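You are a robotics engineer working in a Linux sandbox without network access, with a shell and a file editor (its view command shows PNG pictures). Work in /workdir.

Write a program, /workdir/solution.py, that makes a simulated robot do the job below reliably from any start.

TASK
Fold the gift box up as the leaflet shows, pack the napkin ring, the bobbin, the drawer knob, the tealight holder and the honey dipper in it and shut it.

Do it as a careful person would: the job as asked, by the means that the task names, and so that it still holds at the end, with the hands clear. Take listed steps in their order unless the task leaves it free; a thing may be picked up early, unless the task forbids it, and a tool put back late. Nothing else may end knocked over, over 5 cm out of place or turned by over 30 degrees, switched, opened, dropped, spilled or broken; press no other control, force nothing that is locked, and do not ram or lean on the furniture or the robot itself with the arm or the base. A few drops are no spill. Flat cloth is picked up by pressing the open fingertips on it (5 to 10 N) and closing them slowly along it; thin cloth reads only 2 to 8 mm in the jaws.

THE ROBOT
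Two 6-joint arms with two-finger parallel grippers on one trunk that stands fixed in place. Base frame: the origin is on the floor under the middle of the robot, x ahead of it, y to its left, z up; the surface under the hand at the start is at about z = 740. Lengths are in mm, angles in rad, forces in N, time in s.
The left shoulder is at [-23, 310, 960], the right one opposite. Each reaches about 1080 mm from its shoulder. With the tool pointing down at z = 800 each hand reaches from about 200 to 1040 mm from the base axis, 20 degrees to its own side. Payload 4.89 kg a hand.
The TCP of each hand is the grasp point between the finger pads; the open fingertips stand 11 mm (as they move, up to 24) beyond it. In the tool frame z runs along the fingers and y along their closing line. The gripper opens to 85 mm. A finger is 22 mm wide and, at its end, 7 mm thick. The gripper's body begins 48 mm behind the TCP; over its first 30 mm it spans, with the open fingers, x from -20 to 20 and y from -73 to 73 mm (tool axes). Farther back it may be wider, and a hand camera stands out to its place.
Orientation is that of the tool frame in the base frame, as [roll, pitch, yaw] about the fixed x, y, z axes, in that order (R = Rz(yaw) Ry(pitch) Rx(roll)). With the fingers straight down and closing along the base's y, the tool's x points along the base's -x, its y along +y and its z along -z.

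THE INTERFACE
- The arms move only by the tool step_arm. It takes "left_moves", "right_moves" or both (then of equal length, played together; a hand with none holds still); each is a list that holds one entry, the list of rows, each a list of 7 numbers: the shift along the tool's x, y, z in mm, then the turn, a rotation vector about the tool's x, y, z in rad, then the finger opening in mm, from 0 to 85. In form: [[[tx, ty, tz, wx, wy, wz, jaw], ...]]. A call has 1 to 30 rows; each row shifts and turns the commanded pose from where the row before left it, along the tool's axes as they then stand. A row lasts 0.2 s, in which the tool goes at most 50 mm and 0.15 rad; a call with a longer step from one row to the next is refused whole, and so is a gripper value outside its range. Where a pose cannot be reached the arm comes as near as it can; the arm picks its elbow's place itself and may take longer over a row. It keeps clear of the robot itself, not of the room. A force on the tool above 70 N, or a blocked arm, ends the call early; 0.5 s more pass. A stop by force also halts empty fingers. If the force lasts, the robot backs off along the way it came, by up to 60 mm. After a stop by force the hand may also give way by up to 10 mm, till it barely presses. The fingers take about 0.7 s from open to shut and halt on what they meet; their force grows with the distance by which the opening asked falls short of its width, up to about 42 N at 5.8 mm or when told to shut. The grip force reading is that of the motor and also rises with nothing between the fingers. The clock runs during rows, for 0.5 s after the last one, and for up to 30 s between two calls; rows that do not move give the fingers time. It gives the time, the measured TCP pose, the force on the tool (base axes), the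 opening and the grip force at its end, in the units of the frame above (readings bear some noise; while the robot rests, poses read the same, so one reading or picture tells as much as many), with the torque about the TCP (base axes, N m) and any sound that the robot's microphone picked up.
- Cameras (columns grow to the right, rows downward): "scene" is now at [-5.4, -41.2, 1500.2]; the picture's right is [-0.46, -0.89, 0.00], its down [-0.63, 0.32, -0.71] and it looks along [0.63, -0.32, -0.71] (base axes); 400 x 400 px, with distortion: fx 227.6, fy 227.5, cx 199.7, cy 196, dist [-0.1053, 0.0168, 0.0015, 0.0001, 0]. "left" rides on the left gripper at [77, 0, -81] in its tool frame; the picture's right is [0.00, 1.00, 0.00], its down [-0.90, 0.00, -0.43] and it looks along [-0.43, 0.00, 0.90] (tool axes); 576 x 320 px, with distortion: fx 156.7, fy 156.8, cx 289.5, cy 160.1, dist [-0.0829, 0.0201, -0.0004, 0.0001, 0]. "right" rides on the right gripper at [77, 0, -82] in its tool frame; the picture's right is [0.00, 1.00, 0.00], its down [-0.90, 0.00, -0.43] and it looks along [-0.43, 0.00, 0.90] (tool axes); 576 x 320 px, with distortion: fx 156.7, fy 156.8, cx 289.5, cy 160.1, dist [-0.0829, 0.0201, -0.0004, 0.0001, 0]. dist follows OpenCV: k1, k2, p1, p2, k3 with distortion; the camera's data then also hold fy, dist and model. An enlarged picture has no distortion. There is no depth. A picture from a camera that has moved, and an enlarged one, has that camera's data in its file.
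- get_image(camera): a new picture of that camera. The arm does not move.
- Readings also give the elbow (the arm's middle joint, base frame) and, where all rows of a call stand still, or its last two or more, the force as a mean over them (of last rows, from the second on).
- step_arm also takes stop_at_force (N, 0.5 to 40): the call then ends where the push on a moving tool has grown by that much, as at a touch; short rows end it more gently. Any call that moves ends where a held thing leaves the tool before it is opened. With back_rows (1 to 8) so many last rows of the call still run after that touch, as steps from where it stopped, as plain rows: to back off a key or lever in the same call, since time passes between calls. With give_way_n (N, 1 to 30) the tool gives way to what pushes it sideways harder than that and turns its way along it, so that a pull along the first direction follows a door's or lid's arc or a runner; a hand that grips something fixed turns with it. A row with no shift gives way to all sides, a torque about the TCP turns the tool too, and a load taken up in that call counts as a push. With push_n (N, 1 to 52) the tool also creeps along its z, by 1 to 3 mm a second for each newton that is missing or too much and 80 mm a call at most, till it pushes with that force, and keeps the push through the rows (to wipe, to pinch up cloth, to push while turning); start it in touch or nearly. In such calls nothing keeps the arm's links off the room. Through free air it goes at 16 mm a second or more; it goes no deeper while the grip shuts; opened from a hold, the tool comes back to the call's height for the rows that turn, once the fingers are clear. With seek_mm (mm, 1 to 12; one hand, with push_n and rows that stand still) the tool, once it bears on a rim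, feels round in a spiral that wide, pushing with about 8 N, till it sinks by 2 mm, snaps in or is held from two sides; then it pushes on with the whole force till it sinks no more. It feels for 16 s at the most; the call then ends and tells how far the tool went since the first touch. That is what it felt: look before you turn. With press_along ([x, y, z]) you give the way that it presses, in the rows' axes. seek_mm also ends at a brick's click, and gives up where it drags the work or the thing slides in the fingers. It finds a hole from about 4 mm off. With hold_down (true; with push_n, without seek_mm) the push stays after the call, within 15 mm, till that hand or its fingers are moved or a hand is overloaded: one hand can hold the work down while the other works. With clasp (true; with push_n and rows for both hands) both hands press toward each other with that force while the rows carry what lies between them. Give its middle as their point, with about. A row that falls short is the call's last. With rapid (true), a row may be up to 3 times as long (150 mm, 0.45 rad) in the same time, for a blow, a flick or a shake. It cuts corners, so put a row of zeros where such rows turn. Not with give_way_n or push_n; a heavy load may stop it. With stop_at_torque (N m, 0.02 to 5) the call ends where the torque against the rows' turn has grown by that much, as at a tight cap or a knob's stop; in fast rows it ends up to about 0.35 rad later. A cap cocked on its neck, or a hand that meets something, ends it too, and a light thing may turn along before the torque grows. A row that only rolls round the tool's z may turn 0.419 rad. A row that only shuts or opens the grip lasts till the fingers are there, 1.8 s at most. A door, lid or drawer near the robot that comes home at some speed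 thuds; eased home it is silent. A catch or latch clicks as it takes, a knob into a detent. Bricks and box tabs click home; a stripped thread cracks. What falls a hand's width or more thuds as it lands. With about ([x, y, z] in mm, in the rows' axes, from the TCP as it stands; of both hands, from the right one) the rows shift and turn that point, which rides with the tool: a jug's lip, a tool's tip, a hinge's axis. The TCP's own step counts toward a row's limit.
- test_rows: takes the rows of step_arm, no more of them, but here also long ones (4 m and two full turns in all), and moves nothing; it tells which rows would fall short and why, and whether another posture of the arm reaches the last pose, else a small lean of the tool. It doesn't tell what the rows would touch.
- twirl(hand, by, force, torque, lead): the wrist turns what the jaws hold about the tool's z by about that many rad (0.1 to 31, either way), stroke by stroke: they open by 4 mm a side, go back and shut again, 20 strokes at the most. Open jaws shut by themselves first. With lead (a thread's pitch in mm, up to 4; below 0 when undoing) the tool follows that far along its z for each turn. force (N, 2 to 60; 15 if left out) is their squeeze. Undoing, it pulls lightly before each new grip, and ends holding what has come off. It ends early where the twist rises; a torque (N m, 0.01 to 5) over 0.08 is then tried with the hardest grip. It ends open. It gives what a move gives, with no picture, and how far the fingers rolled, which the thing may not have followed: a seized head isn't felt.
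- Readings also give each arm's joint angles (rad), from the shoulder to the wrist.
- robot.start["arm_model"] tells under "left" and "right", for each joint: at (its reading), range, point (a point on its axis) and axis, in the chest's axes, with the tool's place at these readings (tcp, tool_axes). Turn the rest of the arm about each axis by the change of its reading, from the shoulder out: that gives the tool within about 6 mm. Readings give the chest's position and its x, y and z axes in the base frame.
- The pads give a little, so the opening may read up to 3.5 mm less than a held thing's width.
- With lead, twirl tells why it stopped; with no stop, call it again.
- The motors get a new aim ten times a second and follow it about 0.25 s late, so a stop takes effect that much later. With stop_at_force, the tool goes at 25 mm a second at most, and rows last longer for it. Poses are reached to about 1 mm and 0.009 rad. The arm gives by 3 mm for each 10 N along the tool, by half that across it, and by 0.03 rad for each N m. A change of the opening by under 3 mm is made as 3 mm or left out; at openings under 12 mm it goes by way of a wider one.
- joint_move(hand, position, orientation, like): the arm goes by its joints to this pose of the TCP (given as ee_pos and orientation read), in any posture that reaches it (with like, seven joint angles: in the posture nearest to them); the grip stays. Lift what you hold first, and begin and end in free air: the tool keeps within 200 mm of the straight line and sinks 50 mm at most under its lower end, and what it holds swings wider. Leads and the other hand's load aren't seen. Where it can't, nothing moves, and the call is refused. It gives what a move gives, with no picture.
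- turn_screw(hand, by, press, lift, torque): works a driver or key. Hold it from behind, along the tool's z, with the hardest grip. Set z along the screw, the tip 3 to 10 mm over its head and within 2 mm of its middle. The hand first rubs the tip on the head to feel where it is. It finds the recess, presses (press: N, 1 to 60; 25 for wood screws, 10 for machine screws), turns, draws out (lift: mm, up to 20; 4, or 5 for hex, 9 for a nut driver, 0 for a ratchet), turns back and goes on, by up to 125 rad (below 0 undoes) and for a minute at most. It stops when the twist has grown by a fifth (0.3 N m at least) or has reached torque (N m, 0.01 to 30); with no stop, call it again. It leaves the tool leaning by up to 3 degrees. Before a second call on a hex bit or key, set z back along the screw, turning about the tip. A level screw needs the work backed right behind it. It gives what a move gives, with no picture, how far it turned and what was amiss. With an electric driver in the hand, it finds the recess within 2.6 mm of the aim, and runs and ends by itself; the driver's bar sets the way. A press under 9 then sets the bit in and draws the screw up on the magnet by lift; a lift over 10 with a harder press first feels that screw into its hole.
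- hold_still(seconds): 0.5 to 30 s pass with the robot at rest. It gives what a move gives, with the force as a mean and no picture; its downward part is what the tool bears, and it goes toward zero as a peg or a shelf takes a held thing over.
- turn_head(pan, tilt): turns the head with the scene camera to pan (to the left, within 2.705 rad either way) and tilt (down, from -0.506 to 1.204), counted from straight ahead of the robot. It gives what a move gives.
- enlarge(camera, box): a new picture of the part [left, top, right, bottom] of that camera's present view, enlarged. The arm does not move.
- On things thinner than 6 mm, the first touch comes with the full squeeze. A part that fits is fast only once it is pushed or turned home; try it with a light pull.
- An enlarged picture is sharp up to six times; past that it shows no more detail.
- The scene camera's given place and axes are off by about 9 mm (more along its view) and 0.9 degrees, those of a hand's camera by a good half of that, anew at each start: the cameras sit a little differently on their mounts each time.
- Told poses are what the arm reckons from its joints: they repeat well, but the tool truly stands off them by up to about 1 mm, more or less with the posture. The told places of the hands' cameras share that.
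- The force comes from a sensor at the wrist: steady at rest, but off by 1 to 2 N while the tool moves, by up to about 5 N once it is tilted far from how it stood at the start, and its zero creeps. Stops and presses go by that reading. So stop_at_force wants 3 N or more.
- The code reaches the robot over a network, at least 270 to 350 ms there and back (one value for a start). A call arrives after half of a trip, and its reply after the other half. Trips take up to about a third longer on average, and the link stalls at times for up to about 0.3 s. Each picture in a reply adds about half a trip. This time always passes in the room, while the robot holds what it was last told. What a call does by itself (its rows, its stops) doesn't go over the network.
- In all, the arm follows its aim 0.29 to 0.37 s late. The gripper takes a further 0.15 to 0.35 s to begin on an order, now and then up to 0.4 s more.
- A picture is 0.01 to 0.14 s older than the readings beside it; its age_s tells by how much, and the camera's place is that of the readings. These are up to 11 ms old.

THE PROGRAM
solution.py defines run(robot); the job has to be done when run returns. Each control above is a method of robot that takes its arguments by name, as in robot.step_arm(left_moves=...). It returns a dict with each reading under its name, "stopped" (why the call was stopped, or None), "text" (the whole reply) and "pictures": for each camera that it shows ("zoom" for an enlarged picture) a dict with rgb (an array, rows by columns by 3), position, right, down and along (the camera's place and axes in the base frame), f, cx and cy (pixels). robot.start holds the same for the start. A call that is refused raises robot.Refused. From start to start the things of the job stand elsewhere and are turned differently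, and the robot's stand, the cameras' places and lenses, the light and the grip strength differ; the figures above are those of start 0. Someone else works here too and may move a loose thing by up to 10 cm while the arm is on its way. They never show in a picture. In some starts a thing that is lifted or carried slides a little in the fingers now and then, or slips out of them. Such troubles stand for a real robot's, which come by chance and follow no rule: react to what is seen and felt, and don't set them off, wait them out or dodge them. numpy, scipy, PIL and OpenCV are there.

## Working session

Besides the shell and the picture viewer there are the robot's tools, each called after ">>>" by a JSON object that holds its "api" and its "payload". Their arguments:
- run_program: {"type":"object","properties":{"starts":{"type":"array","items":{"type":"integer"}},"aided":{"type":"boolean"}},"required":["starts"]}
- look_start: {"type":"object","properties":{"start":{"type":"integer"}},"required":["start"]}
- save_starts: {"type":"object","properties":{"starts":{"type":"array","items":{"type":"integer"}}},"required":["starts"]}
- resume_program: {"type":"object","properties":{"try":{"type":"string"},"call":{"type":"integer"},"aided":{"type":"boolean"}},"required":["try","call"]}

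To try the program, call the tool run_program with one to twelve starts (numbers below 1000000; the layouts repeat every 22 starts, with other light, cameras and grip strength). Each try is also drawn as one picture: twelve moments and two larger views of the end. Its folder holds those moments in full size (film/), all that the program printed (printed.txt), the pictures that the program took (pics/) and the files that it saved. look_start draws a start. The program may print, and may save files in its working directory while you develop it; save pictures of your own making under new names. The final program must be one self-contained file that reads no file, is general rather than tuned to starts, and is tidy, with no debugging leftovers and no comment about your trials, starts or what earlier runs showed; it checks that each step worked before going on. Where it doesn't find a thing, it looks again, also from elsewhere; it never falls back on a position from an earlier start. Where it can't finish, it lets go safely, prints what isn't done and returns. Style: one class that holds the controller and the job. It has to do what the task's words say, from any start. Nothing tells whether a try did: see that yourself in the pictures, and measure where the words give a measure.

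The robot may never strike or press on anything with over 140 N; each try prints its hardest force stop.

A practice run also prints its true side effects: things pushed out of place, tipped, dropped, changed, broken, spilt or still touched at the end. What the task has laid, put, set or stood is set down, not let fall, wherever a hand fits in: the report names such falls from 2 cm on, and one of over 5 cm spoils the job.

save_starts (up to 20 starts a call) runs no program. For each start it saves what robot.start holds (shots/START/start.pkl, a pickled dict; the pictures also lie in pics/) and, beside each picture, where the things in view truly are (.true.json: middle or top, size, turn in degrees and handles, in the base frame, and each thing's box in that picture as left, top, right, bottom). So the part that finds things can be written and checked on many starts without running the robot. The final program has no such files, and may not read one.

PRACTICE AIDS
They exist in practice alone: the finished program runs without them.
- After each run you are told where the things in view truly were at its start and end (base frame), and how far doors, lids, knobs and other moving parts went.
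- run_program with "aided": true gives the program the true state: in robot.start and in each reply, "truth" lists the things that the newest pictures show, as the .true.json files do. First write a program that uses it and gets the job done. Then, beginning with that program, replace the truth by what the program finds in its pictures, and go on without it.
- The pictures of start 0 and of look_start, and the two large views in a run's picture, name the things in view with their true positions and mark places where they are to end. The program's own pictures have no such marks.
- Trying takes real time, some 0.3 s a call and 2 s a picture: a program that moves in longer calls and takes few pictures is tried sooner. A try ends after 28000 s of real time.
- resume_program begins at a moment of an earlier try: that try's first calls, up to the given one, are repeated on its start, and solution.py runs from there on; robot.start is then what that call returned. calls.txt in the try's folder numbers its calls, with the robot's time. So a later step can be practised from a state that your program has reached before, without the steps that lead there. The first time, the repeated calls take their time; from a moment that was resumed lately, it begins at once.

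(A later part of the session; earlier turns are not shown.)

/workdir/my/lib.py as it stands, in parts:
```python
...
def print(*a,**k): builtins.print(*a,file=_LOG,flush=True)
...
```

```bash
cd /workdir; cat src/c_fold.py; cat src/dev.py
```

```text
    # ----- folding -----

    def crease(self, name, along=0.0):
        """A point of a panel's crease, the way the panel lies when unfolded and the way it folds to."""
        parent, point, way, _ = PANELS[name]
        rotation, shift = panel_frames(self.folds)[parent]
        point = np.array([point[0] + along * abs(way[1]), point[1] + along * abs(way[0]), CARD / 2])
        return self.at(*(rotation @ point + shift)), self.axes @ rotation @ [*way, 0], self.axes @ rotation @ UP

    @staticmethod
    def pushing(crease, radius, angles, axes, gap=0.0):
        """Poses in which shut fingers bear on a panel's outer face as it stands at these angles."""
        point, out, up = crease
        normals = [cos(a) * up - sin(a) * out for a in angles]
        return [touching(point + radius * (cos(a) * out + sin(a) * up) - (CARD / 2 + gap) * normal, axes, normal)
                for a, normal in zip(angles, normals)]

    @staticmethod
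    def beside(crease, axes, far, high):
        """The pose of upright shut fingers whose inner lower edge is so far out from a crease and so high."""
        return crease[0] + crease[1] * (far + 11) + UP * (high + TIP), axes, 0

    def prise(self, hand, crease, width, axes, push):
        """Lifts a flat panel by friction on its edge, so that it stays a little way up; returns its crease as felt."""
        point, out, _ = crease
        at = functools.partial(self.beside, crease, axes)
        self.stroke(hand, (40, at(width + 7, 12)), (8, at(width + 7, 3)))
        if not self.stroke(hand, (1.5, at(width + 7, -8)), stop_at_force=3):
            raise Trouble("the fingers did not find the table")
        floor = self.pose(hand)[0][2] - TIP - point[2] - 1.2
        self.S('floor %.1f' % floor)
        for attempt in range(4):
            short = push / 3
            self.stroke(hand, (10, at(width + 6, floor)), (4, at(width - short, floor)))
            self.S('push0')
            short += np.clip((push - self.force(hand) @ out) / 1.7, -5, 8)
            self.stroke(hand, (3, at(width - short, floor)))
            self.S('push')
            error = (self.pose(hand)[0] - crease[0]) @ out - 9 - width
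            crease, short = (crease[0] + error * out, out, UP), short + error
            at = functools.partial(self.beside, crease, axes)
            self.stroke(hand, (20, *[at((width - short) * cos(a), floor + (width - 0.7 * short) * sin(a))
                                     for a in (4, 10, 17, 25, 34, 45)]))
            self.S('t45')
            lifted = self.force(hand) @ out > 0.25 * push
            self.stroke(hand, (12, at(0.75 * width, 0.6 * width), at(width + 4, 0.3 * width), at(width + 4, 1)))
            self.S('rest')
            if lifted:
                return crease
        raise Trouble("a panel could not be lifted off the table")

    def fold_flat_panel(self, name, width, radius, top, spots, dwell, push=23, along=0.0):
        """Raises a panel that lies on the table and folds it over to the angle top."""
        crease = self.crease(name, along)
        turns = [tool_axes(-UP, x=k * crease[1]) for k in (1, -1)]
        ways = [[self.beside(crease, axes, width + 7, 75), self.beside(crease, axes, width + 7, 0),
                 *self.pushing(crease, radius, (90, top), axes)] for axes in turns]
        hand, index = self.set_up(ways, spots, min(50, 1.8 * push), [{name: 90}, {name: 140}])
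        axes = turns[index]
        crease = self.prise(hand, crease, width, axes, push)
        at = functools.partial(self.beside, crease, axes)
        self.stroke(hand, (6, *[at(width * cos(a) - 5, width * (sin(a) - 0.3)) for a in (19, 28, 37, 46, 55)]),
                    (8, at(0.3 * width, 0.85 * radius), *self.pushing(crease, radius, [*range(90, top, 11), top], axes)))
        self.finish_fold(hand, name, crease, radius, top, axes, dwell)
        return hand

    def finish_fold(self, hand, name, crease, radius, top, axes, dwell):
        self.S('top')
        if dwell:
            self.call("hold_still", seconds=dwell)
            self.S('dwelt')
        back = self.pushing(crease, radius, range(top - 20, 70, -20), axes)
        self.stroke(hand, (16, *back), (30, self.hover(back[-1], 90)))
        self.S('back')
        self.folds.update(self.true)

    def fold_overhanging_panel(self, name, width, radius, top, spots, dwell, along=0.0):
        """Folds a panel that stands out over the table's edge, from below."""
        crease = point, out, _ = self.crease(name, along)
        turns = [leaning(out, 35, spin) for spin in (180, 0, 90, -90)]
        starts = [touching(point + out * (width + 16) - 14 * UP, axes, UP - out) for axes in turns]
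        ways = [[self.hover(start), *self.pushing(crease, radius, (60, top - 15), axes)] for start, axes in zip(starts, turns)]
        hand, index = self.set_up(ways, spots, 25, [{name: 90}, {name: 140}])
        axes, start = turns[index], starts[index]
        self.stroke(hand, (35, start), (10, (start[0] - 24 * out, axes, 0)),
                    (8, *self.pushing(crease, radius, [*range(0, top, 11), top], axes)))
        self.finish_fold(hand, name, crease, radius, top, axes, dwell)
        return hand

    def fold_ear(self, name, top, spots, dwell):
        """Leans the side out so that its ear swings clear of the card below, creases the ear and sets it square."""
        point, out, inward = self.crease(name)
        inward = unit(inward * [1, 1, 0])
        corner = self.at(*np.sign((point - self.origin) @ self.axes) * [96.5, 98, 0])
        first = int(min(self.folds[name], 0)) - 20

        def swung(way, angle):
            normal = cos(angle) * inward - sin(angle) * out
            lean, high = np.interp(angle, [0, 100, 150], [12, 20, 0]), np.interp(angle, [0, 120], [8, 18])
            axes = tool_axes(sin(lean) * normal - cos(lean) * UP, x=way * inward)
            return self.pushing((corner + high * UP, out, inward), 42, [angle], axes)[0]
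        ways = []
        for way in (1, -1):
            inside = touching(corner - 70 * out + 22 * inward + 30 * UP, tool_axes(-UP, x=way * inward), -inward)
            ways.append([self.hover(inside), inside, *[swung(way, a) for a in (first, 45, 90, 130, top)]])
        hand, index = self.set_up(ways, spots, 25, [{name: 90}, {name: 140}])
        way, inside, outside = (1, -1)[index], *ways[index][1:3]
        self.stroke(hand, (30, inside), (7, (inside[0] - 26 * inward, *inside[1:]))); self.S('leant')
        self.stroke(hand, (20, inside), (45, self.hover(inside), self.hover(outside)), (35, outside)); self.S('down')
        self.stroke(hand, (14, *[swung(way, a) for a in (*range(first + 15, top, 18), top)])); self.S('top')
        if dwell:
            self.call("hold_still", seconds=dwell)
        back = [swung(way, a) for a in (140, 115, 90, 65)]
        self.stroke(hand, (20, *back), (40, self.hover(back[-1]))); self.S('back')
        away = touching(corner - 28 * out - 20 * inward + 34 * UP, inside[1], inward)
        self.stroke(hand, (45, self.hover(away)), (35, away), (7, (away[0] + 20.5 * inward, *away[1:]))); self.S('in')
        self.stroke(hand, (20, away), (45, self.hover(away))); self.S('off')
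        self.folds.update(self.true)
        return hand

    def raise_front_wall(self, spots, push=21):
        """Lifts the front wall by the inner wall's edge, stands it up and bends its top over."""
        point, out, _ = self.crease("front wall")
        turns = [tool_axes(-UP, x=k * out) for k in (1, -1)]
        ways = [[self.beside((point, out), axes, *place) for place in ((108, 75), (108, 0), (0, 85), (-40, 35))] for axes in turns]
        hand, index = self.set_up(ways, spots, min(50, 1.9 * push))
        axes = turns[index]
        point = self.prise(hand, (point + 50 * out, out, UP), 51, axes, push)[0] - 50 * out
        at = functools.partial(self.beside, (point, out), axes)
        by_edge = [at(95 * cos(a), 95 * sin(a) - np.interp(a, [5, 30, 60], [9, 10, 14])) for a in (5, 8, 11, *range(15, 56, 5))]
        by_face = [at(radius * cos(a), radius * sin(a)) for a, radius in ((58, 85), (68, 86), (78, 87), (88, 88), (98, 88))]
        self.stroke(hand, (8, *by_edge), (10, *by_face)); self.S('up')
        for a, radius in ((35, 44), (50, 43), (65, 42), (85, 41)):
            self.stroke(hand, (6, at(-radius * sin(a), 47.8 + radius * cos(a)))); self.S('psi%d' % a)
        for a, radius in ((95, 20), (110, 21), (125, 22), (140, 23)):
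            self.stroke(hand, (6, at(-22 - radius * sin(a), 47.8 + radius * cos(a)))); self.S('psi%d' % a)
        self.call("hold_still", seconds=5); self.S('dwelt')
        self.stroke(hand, (14, at(-42, 50), at(-20, 70), at(10, 90), at(30, 115))); self.S('off')
        self.folds.update(self.true)
        return hand

    def roll_inner_wall(self, spots):
        """Takes the front wall between the fingers and rolls the inner wall down till its tabs click."""
        point, out, _ = self.crease("front wall")

        def astride(way, far, high, lean, jaw):
            across, along = UP * sin(lean) - out * cos(lean), -out * sin(lean) - UP * cos(lean)
            return point + out * far + UP * high + across * jaw / 2 - along * tip_length(jaw), tool_axes(along, y=way * across), jaw

        def rolled(way, angle):
            lean = np.interp(angle, [70, 170], [40, 0])
            radius = np.interp(angle, [70, 170], [36, 40])
            far = 1 + 6.7 + radius * sin(angle) - 1.5 * cos(angle)
            return astride(way, 1, 48.5 + radius * cos(angle) + 1.5 * sin(angle) - far * np.tan(np.radians(lean)), lean, far / cos(lean))
        ways = [[astride(way, 80, 80, 40, 85), astride(way, 34, 23, 40, 85), rolled(way, 70), rolled(way, 170)] for way in (1, -1)]
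        hand, index = self.set_up(ways, spots, 35)
        way = (1, -1)[index]
        self.stroke(hand, (20, astride(way, 48, 30, 40, 85)), (8, *[astride(way, *p, 40, 85) for p in ((34, 23), (24, 26), (12, 33), (1, 38))])); self.S('wall')
        self.stroke(hand, (4, astride(way, 1, 42, 40, 72), astride(way, 1, 42, 40, 60), astride(way, 1, 40, 40, 55), rolled(way, 70))); self.S('on')
        for A in ([78, 86, 95, 105], [115, 125, 135], [145, 155], [162], [170]):
            self.stroke(hand, (4, *[rolled(way, a) for a in A])); self.S('roll%d' % A[-1])
        place, axes, _ = astride(way, 1.5, 7, 0, 9.7)
        self.stroke(hand, (4, *[(place, axes, 0)] * 4)); self.S('squeeze')
        self.stroke(hand, (1, (place + 4 * out, axes, 0))); self.S('out')
        self.stroke(hand, (1, (place, axes, 0))); self.S('in')
        self.stroke(hand, (2, (place - 5 * UP, axes, 0))); self.S('down')
        self.stroke(hand, (4, *[(place, axes, 30)] * 4)); self.S('open')
        self.stroke(hand, (30, (place + 80 * UP, axes, 30))); self.S('off')
        self.folds.update(self.true)
        return hand

    def choose(self, ways, hands=HANDS):
        """The hand and the way of working alone that leave the most room for the least travel."""
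        best = (0, None)
        for hand, (index, way) in itertools.product(hands, enumerate(ways)):
            q = joints_for(hand, way)
            room = self.room(q, arm_shape(hand, q, [pose[2] for pose in way])[2]).min() - 100 * (np.abs(np.diff(q[:, 5])).max() > 2)
            effort = np.abs(q[0] - joints_for(hand, [self.pose(hand)])[0]).max()
            if room > 0 and min(room, 30) + 20 - effort > best[0]:
                best = (min(room, 30) + 20 - effort, (hand, index))
        if best[1] is None:
            raise Trouble("neither hand can work there")
        return best[1]

    def slide_blank(self, origin, heading, force=11):
        """Presses the open fingertips on the base and slides the blank to that place and heading."""
        twist = (heading - np.degrees(np.arctan2(self.axes[1, 0], self.axes[0, 0])) + 180) % 360 - 180
        ways = []
        for spin in range(0, 360, 45):
            way = []
            for k in np.linspace(0, 1, 6):
                axes = turn(UP, k * twist) @ self.axes
                spot = self.origin + k * (origin - self.origin) + axes @ [0, 30, CARD]
                way.append((spot + tip_length(80) * UP, leaning(axes @ [cos(spin), sin(spin), 0], 0), 80))
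            ways.append([self.hover(way[0]), *way])
        hand, index = self.choose(ways)
        way = ways[index]
        self.travel({hand: way[0], OTHER[hand]: self.resting(OTHER[hand])})
        self.stroke(hand, (30, raised(way[1], 12)), (8, raised(way[1], 2)))
        self.play({hand: [self.aim[hand]] * 3}, push_n=force); self.S('pressed')
        self.stroke(hand, (8, *[raised(pose, 2) for pose in way[2:]]), push_n=force); self.S('slid')
        self.resync(hand)
        self.stroke(hand, (30, self.hover(self.aim[hand], 90)))
import builtins, pickle, time
np.set_printoptions(precision=1,suppress=True,linewidth=220)
_LOG=open('log.txt','w')
def log(*a): builtins.print(*a,file=_LOG,flush=True)
SHORT={n:''.join(w[0] for w in n.split()).upper() if ' ' in n else n for n in PANELS}
SHORT.update({'lid flap':'flap','right lid wing':'RW','left lid wing':'LW'})
class Dev(GiftBoxJob):
    beside_leaflet=0; ncall=0; tag=''
    def __init__(s,robot):
        s.truth={}; s.true={}; s.t0=time.process_time(); super().__init__(robot); s.take(robot.start)
    def take(s,r):
        for t in r.get('truth') or []:
            s.truth[t['name']]=t
            if 'now' in t: s.true[t['name'][9:]]=t['now']
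    def call(s,control,**a):
        r=super().call(control,**a); s.take(r); s.ncall+=1
        if control in ('get_image','enlarge'):
            pickle.dump({'reply':r,'reading':{k:v for k,v in s.reading.items() if k!='pictures'},'args':a,'true':dict(s.true),'folds':dict(s.folds),'origin':s.origin,'axes':s.axes,'tag':s.tag},open('v%03d.pkl'%s.ncall,'wb'))
        ex=[l[:300] for l in r['text'].split('\n') if l and not l.startswith(('left_','right_','chest','head','time_s','left joints','right joints'))]
        ex=[l for l in ex if 'the force on the tool changed' not in l or 'heard' in l]
        if ex and control=='step_arm': log('   !',r.get('time_s'),*ex)
        return r
    def S(s,tag):
        o=['%-8s'%tag,'#%d'%s.ncall,s.reading['time_s']]
        for h in HANDS:
            if h==s.holder: o+=['hold%.0f'%s.force(h)[2]]
            elif s.pose(h)[0][2]<1000: o+=[h[0].upper(),(s.pose(h)[0]-s.origin)@s.axes,'F',s.force(h)@s.axes,'j%.0f/%.0f'%(s.reading[h+'_opening'],s.reading[h+'_finger_force'])]
        t=s.truth.get('gift box')
        if t: o+=['box',((t['centre']-s.origin)@s.axes)[:2],t['yaw'],t['tilt'],' '.join('%s=%.0f'%(SHORT[k],v) for k,v in s.true.items() if abs(v)>1)]
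        if 'wall top' in s.true and s.true['wall top']>1:
            Q,k=panel_frames(s.true)['inner wall']; o+=['tab',(Q@[0,-205,1.5]+k-[0,-101.7,0])[1:]]
        log(*o)
    def truepose(s,r):
        T={t['name']:t for t in r['truth']}; g=T.get('gift box') or s.truth['gift box']
        F=panel_frames(s.true); P=[(0,0)]; Q=[g['centre'][:2]]
        PIV={'left side':(-96.5,0),'right side':(96.5,0),'back wall':(0,101.7),'front wall':(0,-101.7),'lid':(0,149.6),'lid flap':(0,342.6),'left lid wing':(-92,246.5),'right lid wing':(92,246.5),'wall top':(0,-149.5),'inner wall':(0,-156.2)}
        for n,p in PIV.items():
            if 'gift box '+n in T: R,t=F[n]; P.append((R@[*p,1.5]+t)[:2]); Q.append(T['gift box '+n]['pivot'][:2])
        P=np.array(P,float);Q=np.array(Q,float); a=g['yaw']
        if len(P)>=3:
            p=P-P.mean(0);q=Q-Q.mean(0); a=np.degrees(np.arctan2((p[:,0]*q[:,1]-p[:,1]*q[:,0]).sum(),(p*q).sum()))
        B=turn(UP,a); return np.r_[Q.mean(0)-B[:2,:2]@P.mean(0),740],B
    def fix(s,cam='scene'):
        r=s.call('get_image',camera=cam); s.cam=r['pictures'][cam]
        s.origin,s.axes=s.truepose(r); s.folds.update(s.true)
    def shot(s,P,half=40):
        if not hasattr(s,'scene'): s.scene=s.call('get_image',camera='scene')['pictures']['scene']
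        c=s.scene; d=P-c['position']; x,y=d@c['right']/(d@c['along']),d@c['down']/(d@c['along']); g=1-.1*(x*x+y*y)
        u,v=c['cx']+c['f']*x*g,c['cy']+c['f']*y*g
        s.call('enlarge',camera='scene',box=[int(k) for k in np.clip([u-half,v-half,u+half,v+half],0,400)])
    def plan(s,*a,**k):
        t=time.process_time(); r=super().plan(*a,**k)
        d='keep'
        if r[2]:
            z=r[2][1][:,2]@s.axes; d='spot %s az %.0f tilt %.0f'%((s.contact(r[2])-s.origin)@s.axes,np.degrees(np.arctan2(-z[1],-z[0]))%360,np.degrees(np.arccos(-z[2])))
        log('plan',r[0],r[1],d,'room %.0f'%s.note,'cpu %.2f'%(time.process_time()-t)); return r
    def travel(s,goals):
        t=s.reading['time_s']; super().travel(goals); log('   travel',*goals,'%.1fs'%(s.reading['time_s']-t),*[s.pose(h)[0]-goals[h][0] for h in goals])
```

```bash
cd /workdir; for f in x12 x13 x21 x22 x23 x24 mock t2; do echo "## $f"; cat src/$f.py; done; cat my/show.sh my/z.py; ls runs | tail -30
```

```text
## x12
def run(robot):
    s=Dev(robot); s.edge=(X,410.); s.fix(); s.holder='left'; h='right'
    for k in HANDS: s.aim[k]=(*s.aim[k][:2],0)
    s.S('start')
    def mv(dy,dz,tag,n=3,jaw=0,step=2):
        p,R,_=s.aim[h]; q=p+s.axes@[0,dy,dz]
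        s.stroke(h,(step,(q,R,jaw),*[(q,R,jaw)]*n)); s.S(tag)
    mv(0,-3,'down'); mv(0,-3,'down')
    mv(0,0,'open',4,30); mv(0,60,'up',3,30,20); mv(0,0,'shut',4,0)
    R=s.aim[h][1]
    s.stroke(h,(8,touching(s.at(0,-97,56),R))); s.S('over')
    for k in range(10):
        mv(0,-2,'press')
        if s.force(h)[2]>45: break
    mv(0,30,'off',3,0,10)
    s.shot(s.at(0,-100,20),20)
## x13
def ear(self,name,top,spots,dwell):
        point, out, inward = self.crease(name)
        inward = unit(inward * [1, 1, 0])
        corner = self.at(*np.sign((point - self.origin) @ self.axes) * [96.5, 98, 0])
        first = int(min(self.folds[name], 0)) - 20
        def swung(way, angle):
            normal = cos(angle) * inward - sin(angle) * out
            lean, high = np.interp(angle, [0, 100, 150], [12, 20, 0]), np.interp(angle, [0, 120], [8, 18])
            axes = tool_axes(sin(lean) * normal - cos(lean) * UP, x=way * inward)
            return self.pushing((corner + high * UP, out, inward), 42, [angle], axes)[0]
        ways = [[self.hover(swung(way,first)), *[swung(way, a) for a in (first, 45, 90, 130, top)]] for way in (1,-1)]
        hand, index = self.set_up(ways, spots, 25, [{name: 90}, {name: 140}])
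        way = (1, -1)[index]
        self.stroke(hand, (35, ways[index][1]),(14, *[swung(way, a) for a in (*range(first + 15, top, 18), top)])); self.S('top')
        if dwell: self.call("hold_still", seconds=dwell)
        back = [swung(way, a) for a in (140, 115, 90, 65)]
        self.stroke(hand, (20, *back), (40, self.hover(back[-1]))); self.S('back')
        self.folds.update(self.true)
def run(robot):
    s=Dev(robot); s.edge=(X,410.); s.fix(); s.holder='left'; h='right'; s.spot=s.at(-20,60,3)
    for k in HANDS: s.aim[k]=(*s.aim[k][:2],0)
    s.stroke(h,(30,raised(s.aim[h],30)))
    base=[(x,y,3) for x in (-20,0,20) for y in (0,-30)]
    ear(s,'right back ear',172,base,0); ear(s,'left back ear',172,base,0)
    s.fix('left')
    s.fold_flat_panel('right lid wing',38,29,180,[(-30,250,3),(-50,250,3),(-10,250,3)],0,push=28)
    s.fix('left')
    s.fold_flat_panel('lid flap',39.4,29,180,[(0,240,3),(0,210,3),(-20,220,3)],2,push=28)
    s.fix('left')
    s.fold_overhanging_panel('left lid wing',38,29,180,[(20,250,3),(0,230,3),(20,280,3)],0)
    s.let_go(); s.travel({h:s.resting(h) for h in HANDS}); s.fix(); s.shot(s.at(0,120,20),70); s.S('end')
## x21
def behind(self, angle, axes, overlap=28):
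        point, out, _ = self.crease("back wall")
        way = lambda a: cos(a) * out + sin(a) * UP
        edge = point + 47.9 * way(min(angle, 90)) + 193 * way(angle) + 1.5 * way(angle - 90)
        return touching(edge - overlap * way(max(angle, 55)), axes, way(max(angle, 55) + 90))
ALL={'right side':90,'left side':90,'right front ear':90,'left front ear':90,'right back ear':90,'left back ear':90,'front wall':90,'wall top':90,'inner wall':90}
def raise_lid(self, spots):
        def pinch(name, spin, angle, jaw, back=0):
            side = np.sign(PANELS[name][1][0])
            bend = 12 * min(1, angle / 25)
            rotation, shift = panel_frames({**self.folds, "back wall": angle - bend, "lid": bend})[name]
            axes = rotation @ tool_axes(-side * cos(45) * X - sin(45) * Y, y=spin * UP)
            return self.at(*(rotation @ [side * 124, 300, 1.5] + shift - back * axes[:, 2])), self.axes @ axes, jaw
        options = list(itertools.product(("right lid wing", "left lid wing"), (1, -1)))
        ways = [[pinch(*o, 0, 30, 70), *[pinch(*o, a, 30) for a in (0, 35, 70, 102)]] for o in options]
        hand, index = self.set_up(ways, spots, 25, [{"back wall": 50}, {"back wall": 90, "lid": 12}])
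        at = functools.partial(pinch, *options[index]); log(options[index])
        self.stroke(hand, (30, at(0, 30), at(0, 0), at(0, 0))); self.S('pinched')
        for A in ((4,10,18,26),(34,42,50,58),(66,74,82,90,96,102)):
            self.stroke(hand, (30, *[at(a, 0) for a in A])); self.shot(self.at(0,120,80),70); self.S('a%d'%A[-1])
        self.call('hold_still',seconds=3)
        self.stroke(hand, (30, *[at(a, 0) for a in range(94, 45, -8)], at(46, 30), at(46, 30))); self.S('open')
        self.stroke(hand, (30, at(46, 30, 70))); self.shot(self.at(0,120,80),70); self.S('off')
        self.folds.update(self.true)
def run(robot):
    s=Dev(robot); s.edge=(X,410.); s.fix(); s.holder='right'; s.spot=s.at(20,-30,3); s.S('go')
    for k in HANDS: s.aim[k]=(*s.aim[k][:2],0)
    s.folds.update(ALL)
    s.fold_flat_panel('right lid wing',38,29,180,[(-30,250,3),(-50,250,3),(-10,250,3)],1,push=28)
    s.fix('left')
    s.fold_flat_panel('lid flap',39.4,29,135,[(0,240,3),(0,210,3),(-20,220,3)],0,push=28)
    s.fix('left')
    s.fold_overhanging_panel('left lid wing',38,29,180,[(20,250,3),(0,230,3),(20,280,3)],1)
    s.fix(); s.folds.update(ALL)
    raise_lid(s,[(x,y,3) for x in (-20,0,20) for y in (-20,-40)])
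## x22
ALL={'right side':90,'left side':90,'right front ear':90,'left front ear':90,'right back ear':90,'left back ear':90,'front wall':90,'wall top':90,'inner wall':90,'right lid wing':96,'left lid wing':95,'lid flap':63,'back wall':34,'lid':0}
def run(robot):
    s=Dev(robot); s.edge=(X,410.); s.fix(); s.holder='right'; hand='left'; other='right'
    s.aim['right']=(*s.aim['right'][:2],0)
    s.folds.update(ALL); out=s.axes@Y
    way = lambda a: cos(a) * out + sin(a) * UP
    def behind(angle, radius, spin=90):
        tilt=np.interp(angle,[60,130],[45,30]); axes=leaning(out,tilt,spin)
        across=way(180-tilt); steep=max(angle,45)
        point=s.at(0,101.7,1.5)+47.9*way(min(angle,90))+193*way(angle)-(193-radius)*way(steep)+1.5*way(angle-90)
        thick=7*np.clip(0.5+3*(across@way(steep+90)),0,1)
        return point-(40+thick)*across-tip_length(80)*axes[:,2],axes,80
    s.let_go()
    fax=leaning(-out,30,0)
    stop=touching(s.at(0,-104,40),fax,out)
    st=behind(24,165); st0=(st[0]+60*out,*st[1:])
    s.travel({other:s.hover(stop,90),hand:raised(st0,90)}); s.stroke(other,(30,stop)); s.S('stop')
    s.stroke(hand,(25,st0,st,*[behind(a,165) for a in range(33,106,9)])); s.shot(s.at(0,80,80),60); s.S('a105')
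    for A in (((108,65),),((117,65),(126,65),(135,66)),((145,67),(155,68),(162,69))):
        st=s.stroke(hand,(14,*[behind(a,o) for a,o in A])); s.shot(s.at(0,0,50),50); s.S('a%d'%A[-1][0])
    def flap(lid,angle):
        s.folds.update({'back wall':90,'lid':lid}); return s.pushing(s.crease('lid flap'),26,[angle],fax)[0]
    p=flap(72,35); s.stroke(other,(20,(stop[0]-25*out,fax,0),(p[0]-15*out-10*UP,fax,0),p)); s.shot(s.at(0,-50,50),40); s.S('front')
    for A in ((50,65),(80,92),(104,)):
        s.stroke(other,(6,*[flap(72,a) for a in A])); s.shot(s.at(0,-50,50),40); s.S('f%d'%A[-1])
    for L in ((74,76,78),(79,80,81)):
        s.play({hand:[behind(90+l,69) for l in L],other:[flap(l,104) for l in L]}); s.shot(s.at(0,-50,50),40); s.S('l%d'%L[-1])
    p=s.aim[other][0]; s.stroke(other,(8,(p-22*out,fax,0))); s.shot(s.at(0,-50,50),40); s.S('out')
    s.stroke(other,(25,touching(s.at(0,-110,105),fax),touching(s.at(0,-75,100),fax)),(8,touching(s.at(0,-75,50),fax))); s.shot(s.at(0,-50,50),40); s.S('home')
    s.stroke(hand,(10,raised(s.aim[hand],50)));s.stroke(other,(10,raised(s.aim[other],50))); s.shot(s.at(0,0,50),50); s.S('off')
    s.call('hold_still',seconds=20); s.shot(s.at(0,0,50),50); s.S('wait')
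## x23
ALL={'right side':90,'left side':90,'right front ear':90,'left front ear':90,'right back ear':90,'left back ear':90,'front wall':90,'wall top':90,'inner wall':90,'right lid wing':96,'left lid wing':95,'lid flap':63,'back wall':34,'lid':0}
def run(robot):
    s=Dev(robot); s.edge=(X,410.); s.fix(); s.holder='right'; hand='left'; other='right'
    s.aim['right']=(*s.aim['right'][:2],0)
    s.folds.update(ALL); out=s.axes@Y
    way = lambda a: cos(a) * out + sin(a) * UP
    def behind(angle, radius, spin=90):
        tilt=np.interp(angle,[60,130],[45,30]); axes=leaning(out,tilt,spin)
        across=way(180-tilt); steep=max(angle,45)
        point=s.at(0,101.7,1.5)+47.9*way(min(angle,90))+193*way(angle)-(193-radius)*way(steep)+1.5*way(angle-90)
        thick=7*np.clip(0.5+3*(across@way(steep+90)),0,1)
        return point-(40+thick)*across-tip_length(80)*axes[:,2],axes,80
    fax=leaning(-out,30,0); s.holder=None; s.aim['left']=(*s.aim['left'][:2],80); stop=s.aim['right']
    s.stroke(hand,(6,behind(164,69)))
    def flap(lid,angle):
        s.folds.update({'back wall':90,'lid':lid}); return s.pushing(s.crease('lid flap'),20,[angle],fax)[0]
    p=flap(72,50); s.stroke(other,(20,(stop[0]-35*out,fax,0),(p[0]-40*out+5*UP,fax,0),p)); s.shot(s.at(0,-50,50),40); s.S('front')
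    for A in ((65,80),(92,100),(108,)):
        s.stroke(other,(6,*[flap(72,a) for a in A])); s.shot(s.at(0,-50,50),40); s.S('f%d'%A[-1])
    for L in ((74,76,78),(79,80,81)):
        s.play({hand:[behind(92+l,69) for l in L],other:[flap(l,108) for l in L]}); s.shot(s.at(0,-50,50),40); s.S('l%d'%L[-1])
    p=s.aim[other][0]; s.stroke(other,(8,(p-22*out,fax,0))); s.shot(s.at(0,-50,50),40); s.S('out')
    s.stroke(other,(25,touching(s.at(0,-130,105),fax),touching(s.at(0,-75,105),fax)),(8,touching(s.at(0,-75,46),fax))); s.shot(s.at(0,-50,50),40); s.S('home')
    s.stroke(hand,(10,raised(s.aim[hand],50)));s.stroke(other,(10,raised(s.aim[other],50))); s.shot(s.at(0,0,50),50); s.S('off')
    s.call('hold_still',seconds=20); s.shot(s.at(0,0,50),50); s.S('wait')
## x24
def vantage(self, hand, target, distance, across):
        ways=[]
        for heading, tilt, spin in itertools.product(range(0,360,30),(0,15,30,45,60),(0,90,180,270)):
            axes=leaning(np.array([cos(heading),sin(heading),0]),tilt,spin)
            sight=axes@unit([-0.23,0,0.97])
            place=target-distance*sight-axes@[77,0,-81]
            if place[2]>self.table+170: ways.append(((place,axes,85),-sight[2]+(0.3*(axes[:,1]@across) if across is not None else 0)))
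        poses=[w[0] for w in ways]; q=joints_for(hand,poses); room=self.room(q,arm_shape(hand,q,85)[2])
        effort=np.nan_to_num(np.abs(q-joints_for(hand,[self.pose(hand)])).max(1))
        score=np.where(room>20,np.array([w[1] for w in ways])-0.03*effort,-9)
        return poses[score.argmax()] if score.max()>-9 else None
def run(robot):
    s=Dev(robot); s.origin,s.axes=s.truepose(robot.start)
    s.travel({h:s.resting(h) for h in HANDS})
    d=s.at(0,60,0)-[0,0,1500]; s.call('turn_head',pan=float(np.arctan2(d[1],d[0])),tilt=float(np.arctan2(-d[2],np.hypot(*d[:2]))))
    s.tag='scene'; s.call('get_image',camera='scene'); s.call('enlarge',camera='scene',box=[80,80,320,320])
    for h,T,D,ac in (('left',(0,90),340,Y),('left',(0,90),300,-Y),('left',(0,-200),380,X),('right',(0,0),380,None)):
        p=vantage(s,h,s.at(*T,0),D,None if ac is None else s.axes@ac)
        if p is None: log('none',h); continue
        try: s.travel({h:p,OTHER[h]:s.resting(OTHER[h])})
        except Trouble as e: log(e); continue
        s.tag=h; s.call('get_image',camera=h); s.call('enlarge',camera=h,box=[116,20,460,211]); s.S(h)
## mock
class Mock:
    """Kinematic stand-in for the robot."""
    class Refused(Exception): pass
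    def __init__(s,poses=None):
        D=tool_axes(-UP,y=Y)
        s.p=poses or {'left':[np.array([470.,0,1010]),D,85.],'right':[np.array([534.,-582,1018]),D,85.]}
        s.t=0; s.F={h:np.zeros(3) for h in HANDS}; s.start=s.rep(); s.calls=0; s.worst=99
    def rep(s,stopped=None):
        r=dict(time_s=round(s.t,1),stopped=stopped,text='',pictures={},truth=[])
        for h in HANDS:
            r[h+'_ee_pos']=list(s.p[h][0]); r[h+'_orientation']=list(Rotation.from_matrix(s.p[h][1]).as_euler('xyz')); r[h+'_opening']=s.p[h][2]; r[h+'_wrist_force']=list(s.F[h]); r[h+'_finger_force']=0
        return r
    def step_arm(s,left_moves=None,right_moves=None,rapid=False,push_n=None,stop_at_force=None,**k):
        s.calls+=1; n=0
        for h,m in(('left',left_moves),('right',right_moves)):
            if not m: continue
            n=len(m[0]); assert 1<=n<=30
            s.F[h]=UP*(push_n or 0)
            for r in m[0]:
                assert np.linalg.norm(r[:3])<=(150 if rapid else 50) and np.linalg.norm(r[3:6])<=(.45 if rapid else .15),(r,rapid)
                assert 0<=r[6]<=85
                p,R,_=s.p[h]; s.p[h]=[p+R@r[:3],R@Rotation.from_rotvec(r[3:6]).as_matrix(),r[6]]
                q=joints_for(h,[s.p[h]])[0]
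                assert np.all(q>JOINT_LOW)&np.all(q<JOINT_HIGH),(h,q,s.p[h][0])
                if stop_at_force and s.p[h][0][2]<740+TIP: s.t+=2; return s.rep('the force on the tool changed')
        s.t+=n*.2+.9; return s.rep()
    def get_image(s,camera): s.t+=.4; return s.rep()
    enlarge=None
## t2
import os; os.chdir('/tmp')
exec(open('/workdir/solution.py').read()); exec(open('/workdir/src/mock.py').read())
log=builtins.print
Dev.fix=lambda s,c=0:s.true.update({'front wall':90}); Dev.shot=lambda *a:0; Dev.S=lambda *a:0
_p=Dev.prise; Dev.prise=lambda s,*a:(True,a[1]) if _p(s,*a) else 0
B=turn(UP,-1.05); c=np.array([521.,-107.5,740])
m=Mock({'left':list(touching(c+B@[0,80,3],leaning(B@Y,40))),'right':[c+B@[0,-98,38],tool_axes(-UP,y=Y),10.]})
run(m); print(m.t,m.calls)
#!/bin/bash
d=$(ls -d /workdir/runs/* | tail -1); cat $d/log.txt | cut -c1-${2:-260} | tail -${1:-70}; tail -5 $d/printed.txt
import sys,glob,cv2,numpy as np
# z.py pattern cols width [run]
run=sorted(glob.glob('/workdir/runs/*'))[-1] if len(sys.argv)<5 else glob.glob('/workdir/runs/'+sys.argv[4]+'*')[0]
f=sorted(glob.glob(run+'/pics/*'+sys.argv[1]+'.png')); n=int(sys.argv[2]); W=int(sys.argv[3]); l=[]
for x in f:
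    im=cv2.imread(x); k=W/im.shape[1]; im=cv2.resize(im,None,fx=k,fy=k,interpolation=cv2.INTER_CUBIC if k>1 else cv2.INTER_AREA)[:, :W]
    cv2.putText(im,x.split('/')[-1][:-4],(4,16),0,.5,(0,0,255),1); l.append(im)
rows=[]
for i in range(0,len(l),n):
    r=l[i:i+n]; H=max(x.shape[0] for x in r); o=np.zeros((H,W*n,3),'u1')
    for k,x in enumerate(r): o[:x.shape[0],k*W:k*W+x.shape[1]]=x
    rows.append(o)
cv2.imwrite('/workdir/my/a.png',np.vstack(rows)); print(run,len(f))
043_start15
044_start15
045_start15
046_start15
047_start15
048_start15
049_start15
050_start15
051_start15
052_start15
053_start15
054_start15
055_start15
056_start15
057_start15
058_start15
059_start15
060_start15
061_start0
061_start1
061_start10
061_start12
061_start13
061_start16
061_start18
061_start3
061_start4
061_start5
061_start6
061_start7
```

```bash
cd /workdir; cat > my/ds.py <<'E'
import pickle,glob,numpy as np,cv2
def load(run):
    return [pickle.load(open(f,'rb')) for f in sorted(glob.glob('/workdir/runs/%s/v*.pkl'%run))]
def pic(v):
    p=v['reply']['pictures']; return p['zoom'] if 'zoom' in p else p[v['args']['camera']]
def mont(ims,cols,W,out='/workdir/my/a.png'):
    l=[]
    for im in ims:
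        if im.ndim==2: im=np.dstack([im]*3)
        k=W/im.shape[1]; l.append(cv2.resize(im,(W,int(im.shape[0]*k)),interpolation=cv2.INTER_CUBIC if k>1 else cv2.INTER_AREA))
    rows=[]
    for i in range(0,len(l),cols):
        r=l[i:i+cols]; H=max(x.shape[0] for x in r); o=np.zeros((H,W*cols,3),'u1')
        for k,x in enumerate(r): o[:x.shape[0],k*W:k*W+W]=x
        rows.append(o)
    cv2.imwrite(out,np.vstack(rows)[:,:,::-1])
E
cd my; python3 -c "
from ds import *
V=load('061_start16')
for v in V: print(v['tag'],v['args'],list(v['reply']['pictures']),pic(v)['rgb'].shape, pic(v)['f'])
mont([pic(V[i])['rgb'] for i in (2,3,6,7)],2,900)
import pprint
for t in V[2]['reply']['truth']: print({k:v for k,v in t.items()})
" | cut -c1-330
```

```text
scene {'camera': 'scene'} ['scene'] (400, 400, 3) 196.4
scene {'camera': 'scene', 'box': [80, 80, 320, 320]} ['zoom'] (400, 400, 3) 301.1
left {'camera': 'left'} ['left'] (320, 576, 3) 156.7
left {'camera': 'left', 'box': [116, 20, 460, 211]} ['zoom'] (320, 576, 3) 240.7
left {'camera': 'left'} ['left'] (320, 576, 3) 156.7
left {'camera': 'left', 'box': [116, 20, 460, 211]} ['zoom'] (320, 576, 3) 240.7
left {'camera': 'left'} ['left'] (320, 576, 3) 156.7
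left {'camera': 'left', 'box': [116, 20, 460, 211]} ['zoom'] (320, 576, 3) 240.7
right {'camera': 'right'} ['right'] (320, 576, 3) 156.7
right {'camera': 'right', 'box': [116, 20, 460, 211]} ['zoom'] (320, 576, 3) 240.7
{'name': 'gift box', 'centre': [746.0, 207.0, 741.0], 'size': [193.0, 203.0, 3.0], 'yaw': 53.0, 'tilt': 0, 'foot_top_z': [740.0, 743.0]}
{'name': 'napkin ring', 'centre': [1022.0, 186.0, 751.0], 'size': [44.0, 44.0, 22.0], 'yaw': 85.0, 'tilt': 0, 'foot_top_z': [740.0, 762.0]}
{'name': 'gift box inside', 'top': [744.0, 208.0, 743.0], 'size': [166.0, 166.0], 'yaw': 53.0}
{'name': 'bobbin', 'centre': [881.0, 124.0, 755.0], 'size': [33.0, 33.0, 25.0], 'yaw': 32.0, 'tilt': 0, 'foot_top_z': [743.0, 768.0]}
{'name': 'drawer knob', 'centre': [991.0, 92.0, 752.0], 'size': [34.0, 33.0, 25.0], 'yaw': -140.0, 'tilt': 0, 'foot_top_z': [740.0, 765.0]}
{'name': 'tealight holder', 'centre': [1112.0, 269.0, 751.0], 'size': [55.0, 55.0, 23.0], 'yaw': -147.0, 'tilt': 0, 'foot_top_z': [740.0, 763.0]}
{'name': 'honey dipper', 'centre': [843.0, 25.0, 752.0], 'size': [123.0, 23.0, 23.0], 'yaw': -35.0, 'tilt': 2, 'foot_top_z': [739.0, 766.0]}
{'name': 'gift box right back ear', 'centre': [717.0, 378.0, 741.0], 'handles': [[698.0, 387.0, 741.0]], 'moves': 'turns', 'axis': [0.6, 0.8, 0.0], 'pivot': [739.0, 363.0, 741.0], 'now': 0.0, 'shut_open': [90.0, 0.0]}
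{'name': 'gift box back wall', 'centre': [645.0, 282.0, 741.0], 'moves': 'turns', 'axis': [0.6, 0.8, 0.0], 'pivot': [664.0, 267.0, 741.0], 'now': -0.0, 'shut_open': [90.0, 0.0]}
{'name': 'gift box right side', 'centre': [818.0, 304.0, 741.0], 'moves': 'turns', 'axis': [0.8, -0.6, 0.0], 'pivot': [803.0, 284.0, 741.0], 'now': 0.0, 'shut_open': [90.0, 0.0]}
{'name': 'gift box right lid wing', 'centre': [612.0, 445.0, 741.0], 'handles': [[611.0, 462.0, 741.0]], 'moves': 'turns', 'axis': [0.8, -0.6, 0.0], 'pivot': [603.0, 428.0, 741.0], 'now': 0.0, 'shut_open': [90.0, 0.0]}
{'name': 'gift box lid', 'centre': [548.0, 354.0, 741.0], 'moves': 'turns', 'axis': [0.6, 0.8, 0.0], 'pivot': [626.0, 296.0, 741.0], 'now': 0.0, 'shut_open': [90.0, 0.0]}
{'name': 'gift box left back ear', 'centre': [573.0, 185.0, 741.0], 'handles': [[563.0, 205.0, 741.0]], 'moves': 'turns', 'axis': [0.6, 0.8, 0.0], 'pivot': [595.0, 168.0, 741.0], 'now': 0.0, 'shut_open': [90.0, 0.0]}
{'name': 'gift box left side', 'centre': [674.0, 110.0, 741.0], 'moves': 'turns', 'axis': [-0.8, 0.6, 0.0], 'pivot': [688.0, 129.0, 741.0], 'now': 0.0, 'shut_open': [90.0, 0.0]}
{'name': 'gift box left lid wing', 'centre': [479.0, 267.0, 741.0], 'handles': [[463.0, 263.0, 741.0]], 'moves': 'turns', 'axis': [-0.8, 0.6, 0.0], 'pivot': [493.0, 280.0, 741.0], 'now': 0.0, 'shut_open': [90.0, 0.0]}
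{'name': 'gift box front wall', 'centre': [847.0, 132.0, 741.0], 'moves': 'turns', 'axis': [-0.6, -0.8, 0.0], 'pivot': [827.0, 146.0, 741.0], 'now': -0.0, 'shut_open': [90.0, 0.0]}
```

View /workdir/my/a.png

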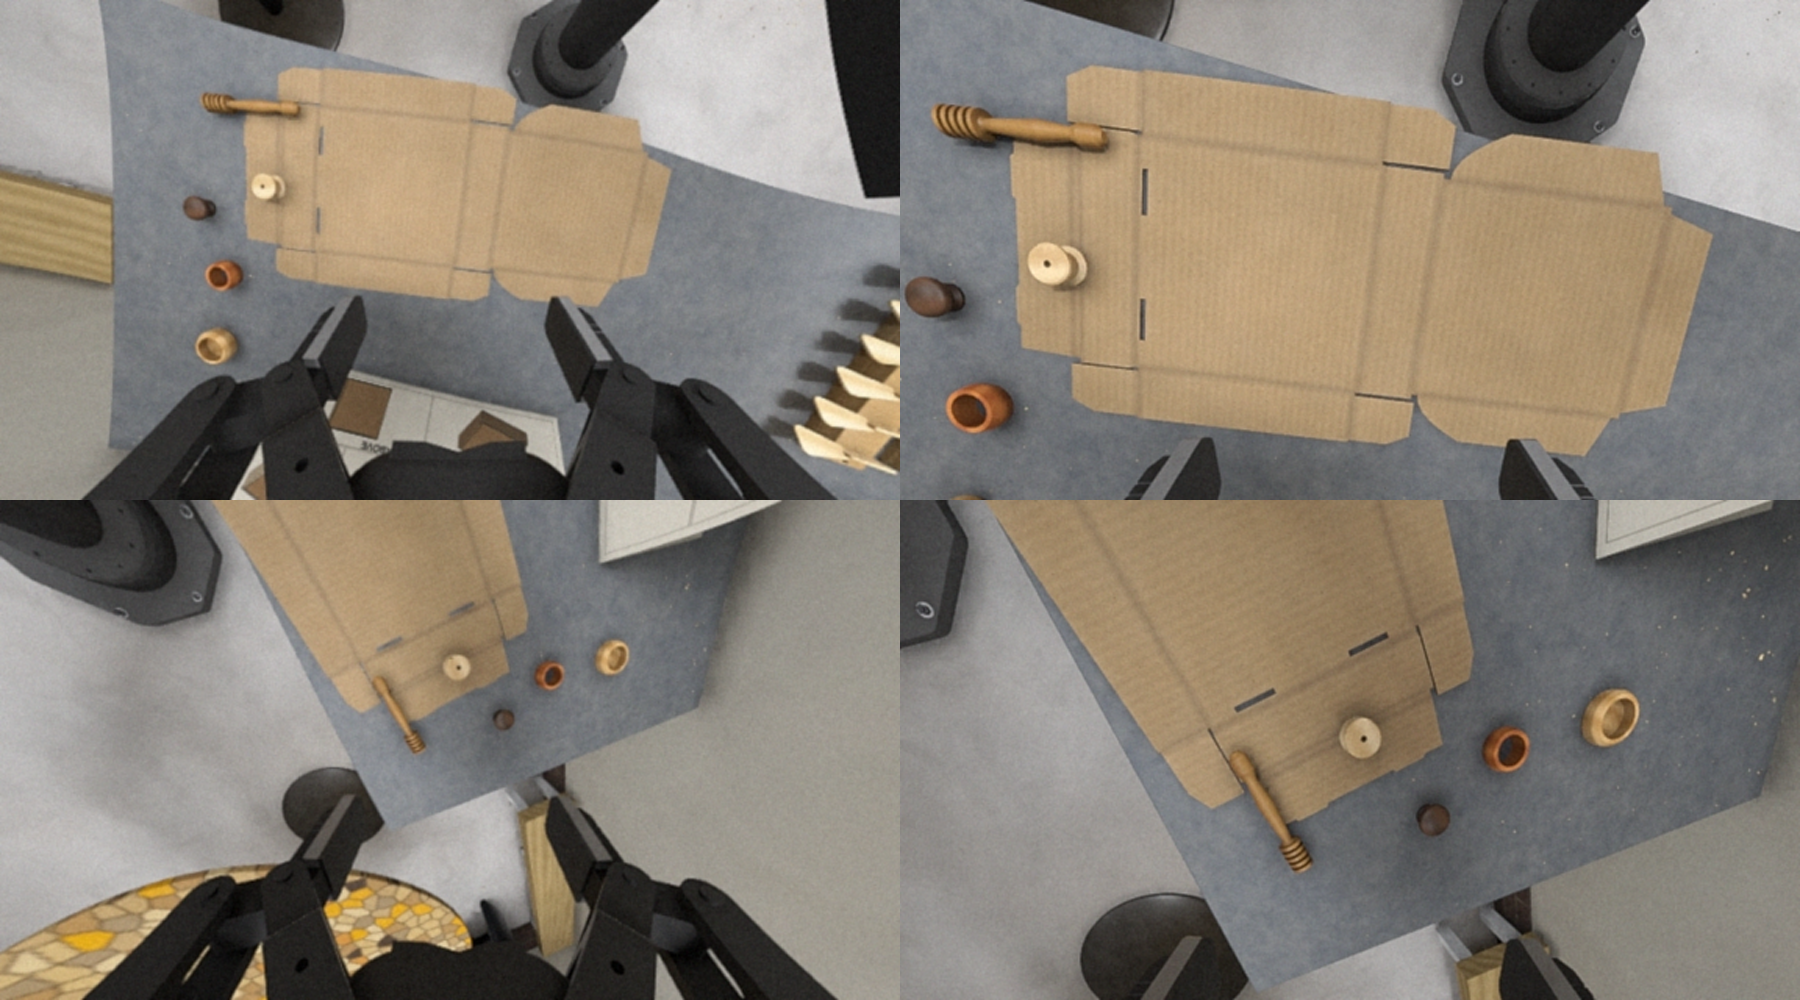

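```bash
cd /workdir/my; python3 -c "
from ds import *
np.set_printoptions(precision=3,suppress=True)
for run in ('061_start16','061_start0'):
  V=load(run)
  for v in V[:4]:
    p=pic(v); print({k:(np.array(x) if k!='rgb' else 0) for k,x in p.items()})
print(V[3]['reply'].keys()); print(V[3]['reply']['text'][:600])
import pickle
for n in range(22):
    s=pickle.load(open('/workdir/shots/%d/start.pkl'%n,'rb'))
    print(n,s['head pan, tilt'],s['chest position'],np.array(s['left_ee_pos']).round(),np.array(s['right_ee_pos']).round(),s['pictures']['scene']['f'],s['pictures']['left']['f'])
" | cut -c1-400
```

```text
{'position': array([  -1.5,   29.5, 1498.7]), 'right': array([ 0.33 , -0.944,  0.   ]), 'down': array([-0.677, -0.237, -0.696]), 'along': array([ 0.657,  0.23 , -0.718]), 'f': array(196.4), 'cx': array(199.7), 'cy': array(196.), 'fy': array(196.3), 'dist': array([-0.105,  0.017,  0.002,  0.   ,  0.   ]), 'model': array('radial', dtype='<U6'), 'age_s': array(0.045), 'rgb': 0}
{'position': array([  -1.5,   29.5, 1498.7]), 'right': array([ 0.33 , -0.944,  0.   ]), 'down': array([-0.677, -0.237, -0.696]), 'along': array([ 0.657,  0.23 , -0.718]), 'f': array(301.1), 'cx': array(199.3), 'cy': array(193.7), 'age_s': array(0.036), 'rgb': 0}
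{'position': array([ 677.9,  267.8, 1079.9]), 'right': array([-0.865,  0.502, -0.   ]), 'down': array([0.493, 0.851, 0.182]), 'along': array([ 0.091,  0.157, -0.983]), 'f': array(156.7), 'cx': array(289.5), 'cy': array(160.1), 'fy': array(156.8), 'dist': array([-0.083,  0.02 , -0.   ,  0.   ,  0.   ]), 'model': array('radial', dtype='<U6'), 'age_s': array(0.048), 'rgb': 0}
{'position': array([ 677.9,  267.9, 1079.9]), 'right': array([-0.865,  0.502, -0.   ]), 'down': array([0.494, 0.851, 0.182]), 'along': array([ 0.091,  0.157, -0.983]), 'f': array(240.7), 'cx': array(290.5), 'cy': array(234.5), 'age_s': array(0.036), 'rgb': 0}
{'position': array([  -3.6,  -21.8, 1492.4]), 'right': array([-0.256, -0.967,  0.   ]), 'down': array([-0.74 ,  0.196, -0.643]), 'along': array([ 0.622, -0.165, -0.766]), 'f': array(227.6), 'cx': array(199.7), 'cy': array(196.), 'fy': array(227.5), 'dist': array([-0.105,  0.017,  0.002,  0.   ,  0.   ]), 'model': array('radial', dtype='<U6'), 'age_s': array(0.081), 'rgb': 0}
{'position': array([  -3.6,  -21.8, 1492.4]), 'right': array([-0.256, -0.967,  0.   ]), 'down': array([-0.74 ,  0.196, -0.643]), 'along': array([ 0.622, -0.165, -0.766]), 'f': array(356.6), 'cx': array(199.4), 'cy': array(193.6), 'age_s': array(0.101), 'rgb': 0}
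{'position': array([ 621.5, -129.3, 1079.4]), 'right': array([-0.498,  0.867, -0.004]), 'down': array([0.852, 0.49 , 0.186]), 'along': array([ 0.164,  0.089, -0.983]), 'f': array(156.7), 'cx': array(289.5), 'cy': array(160.1), 'fy': array(156.8), 'dist': array([-0.083,  0.02 , -0.   ,  0.   ,  0.   ]), 'model': array('radial', dtype='<U6'), 'age_s': array(0.081), 'rgb': 0}
{'position': array([ 621.5, -129.2, 1079.4]), 'right': array([-0.497,  0.868, -0.004]), 'down': array([0.852, 0.49 , 0.186]), 'along': array([ 0.164,  0.089, -0.983]), 'f': array(240.7), 'cx': array(290.5), 'cy': array(234.5), 'age_s': array(0.078), 'rgb': 0}
dict_keys(['stopped', 'text', '1.54 times; it has an f, cx and cy of its own', 'truth', 'pictures'])
1.54 times; it has an f, cx and cy of its own
0 [-0.473, 0.784] [0.1, 0.0, 960.0] [ 471.  -55. 1010.] [ 535. -582. 1018.] 227.6 156.7
1 [0.473, 0.686] [-0.2, 0.2, 960.0] [ 504.  549. 1003.] [630. -61. 993.] 226.7 156.7
2 [0.55, 0.627] [-0.1, -0.1, 960.0] [ 498.  516. 1018.] [560. -17. 993.] 201.6 156.7
3 [0.229, 0.726] [0.1, -0.1, 959.9] [628. 465. 996.] [560. -28. 998.] 226.7 156.7
4 [-0.351, 0.705] [0.2, -0.1, 960.0] [ 467.  -80. 1062.] [ 436. -658. 1034.] 194.8 156.7
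5 [0.257, 0.745] [0.2, 0.0, 960.1] [540. 526. 987.] [ 560.  -23. 1051.] 210.7 156.7
6 [0.211, 0.693] [0.1, 0.2, 960.1] [ 656.  407. 1014.] [ 549. -112. 1015.] 185.8 156.7
7 [0.075, 0.682] [0.1, 0.1, 959.9] [529. 357. 993.] [559. -40. 973.] 241.3 156.7
8 [0.342, 0.752] [-0.1, 0.2, 960.1] [ 471.  370. 1014.] [ 549. -111.  990.] 182.9 156.7
9 [-0.421, 0.785] [-0.1, 0.2, 960.0] [ 467.  -83. 1008.] [ 445. -554. 1017.] 225.6 156.7
10 [0.407, 0.735] [-0.1, -0.0, 960.1] [ 504.  460. 1016.] [557. -59. 994.] 220.5 156.7
11 [0.419, 0.723] [0.0, 0.2, 960.0] [466. 372. 993.] [ 560.  -25. 1070.] 235.3 156.7
12 [0.295, 0.583] [0.3, -0.0, 960.0] [ 517.  353. 1036.] [ 549. -109. 1064.] 184.8 156.7
13 [0.319, 0.695] [0.2, -0.0, 960.0] [ 529.  470. 1028.] [560. -14. 996.] 223.4 156.7
14 [0.405, 0.757] [-0.0, -0.0, 960.0] [ 434.  425. 1034.] [ 595.    5. 1010.] 245.7 156.7
15 [-0.401, 0.742] [-0.1, -0.1, 960.1] [ 559.  -25. 1075.] [ 403. -556.  993.] 232.3 156.7
16 [0.211, 0.684] [-0.2, 0.2, 960.1] [610. 364. 990.] [ 544. -137. 1008.] 196.4 156.7
17 [0.487, 0.848] [0.0, 0.0, 959.8] [ 578.  437. 1073.] [560. -19. 983.] 189.4 156.7
18 [0.356, 0.78] [-0.1, 0.0, 960.1] [ 553.  390. 1010.] [ 556.  -71. 1030.] 197.0 156.7
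19 [-0.363, 0.887] [0.2, 0.0, 960.1] [559. -30. 990.] [ 494. -608. 1001.] 207.4 156.7
20 [0.162, 0.719] [-0.0, -0.2, 959.9] [464. 408. 998.] [ 559.  -42. 1044.] 215.6 156.7
21 [0.168, 0.768] [0.1, 0.0, 960.1] [ 610.  508. 1034.] [ 554.  -88. 1007.] 210.3 156.7
```

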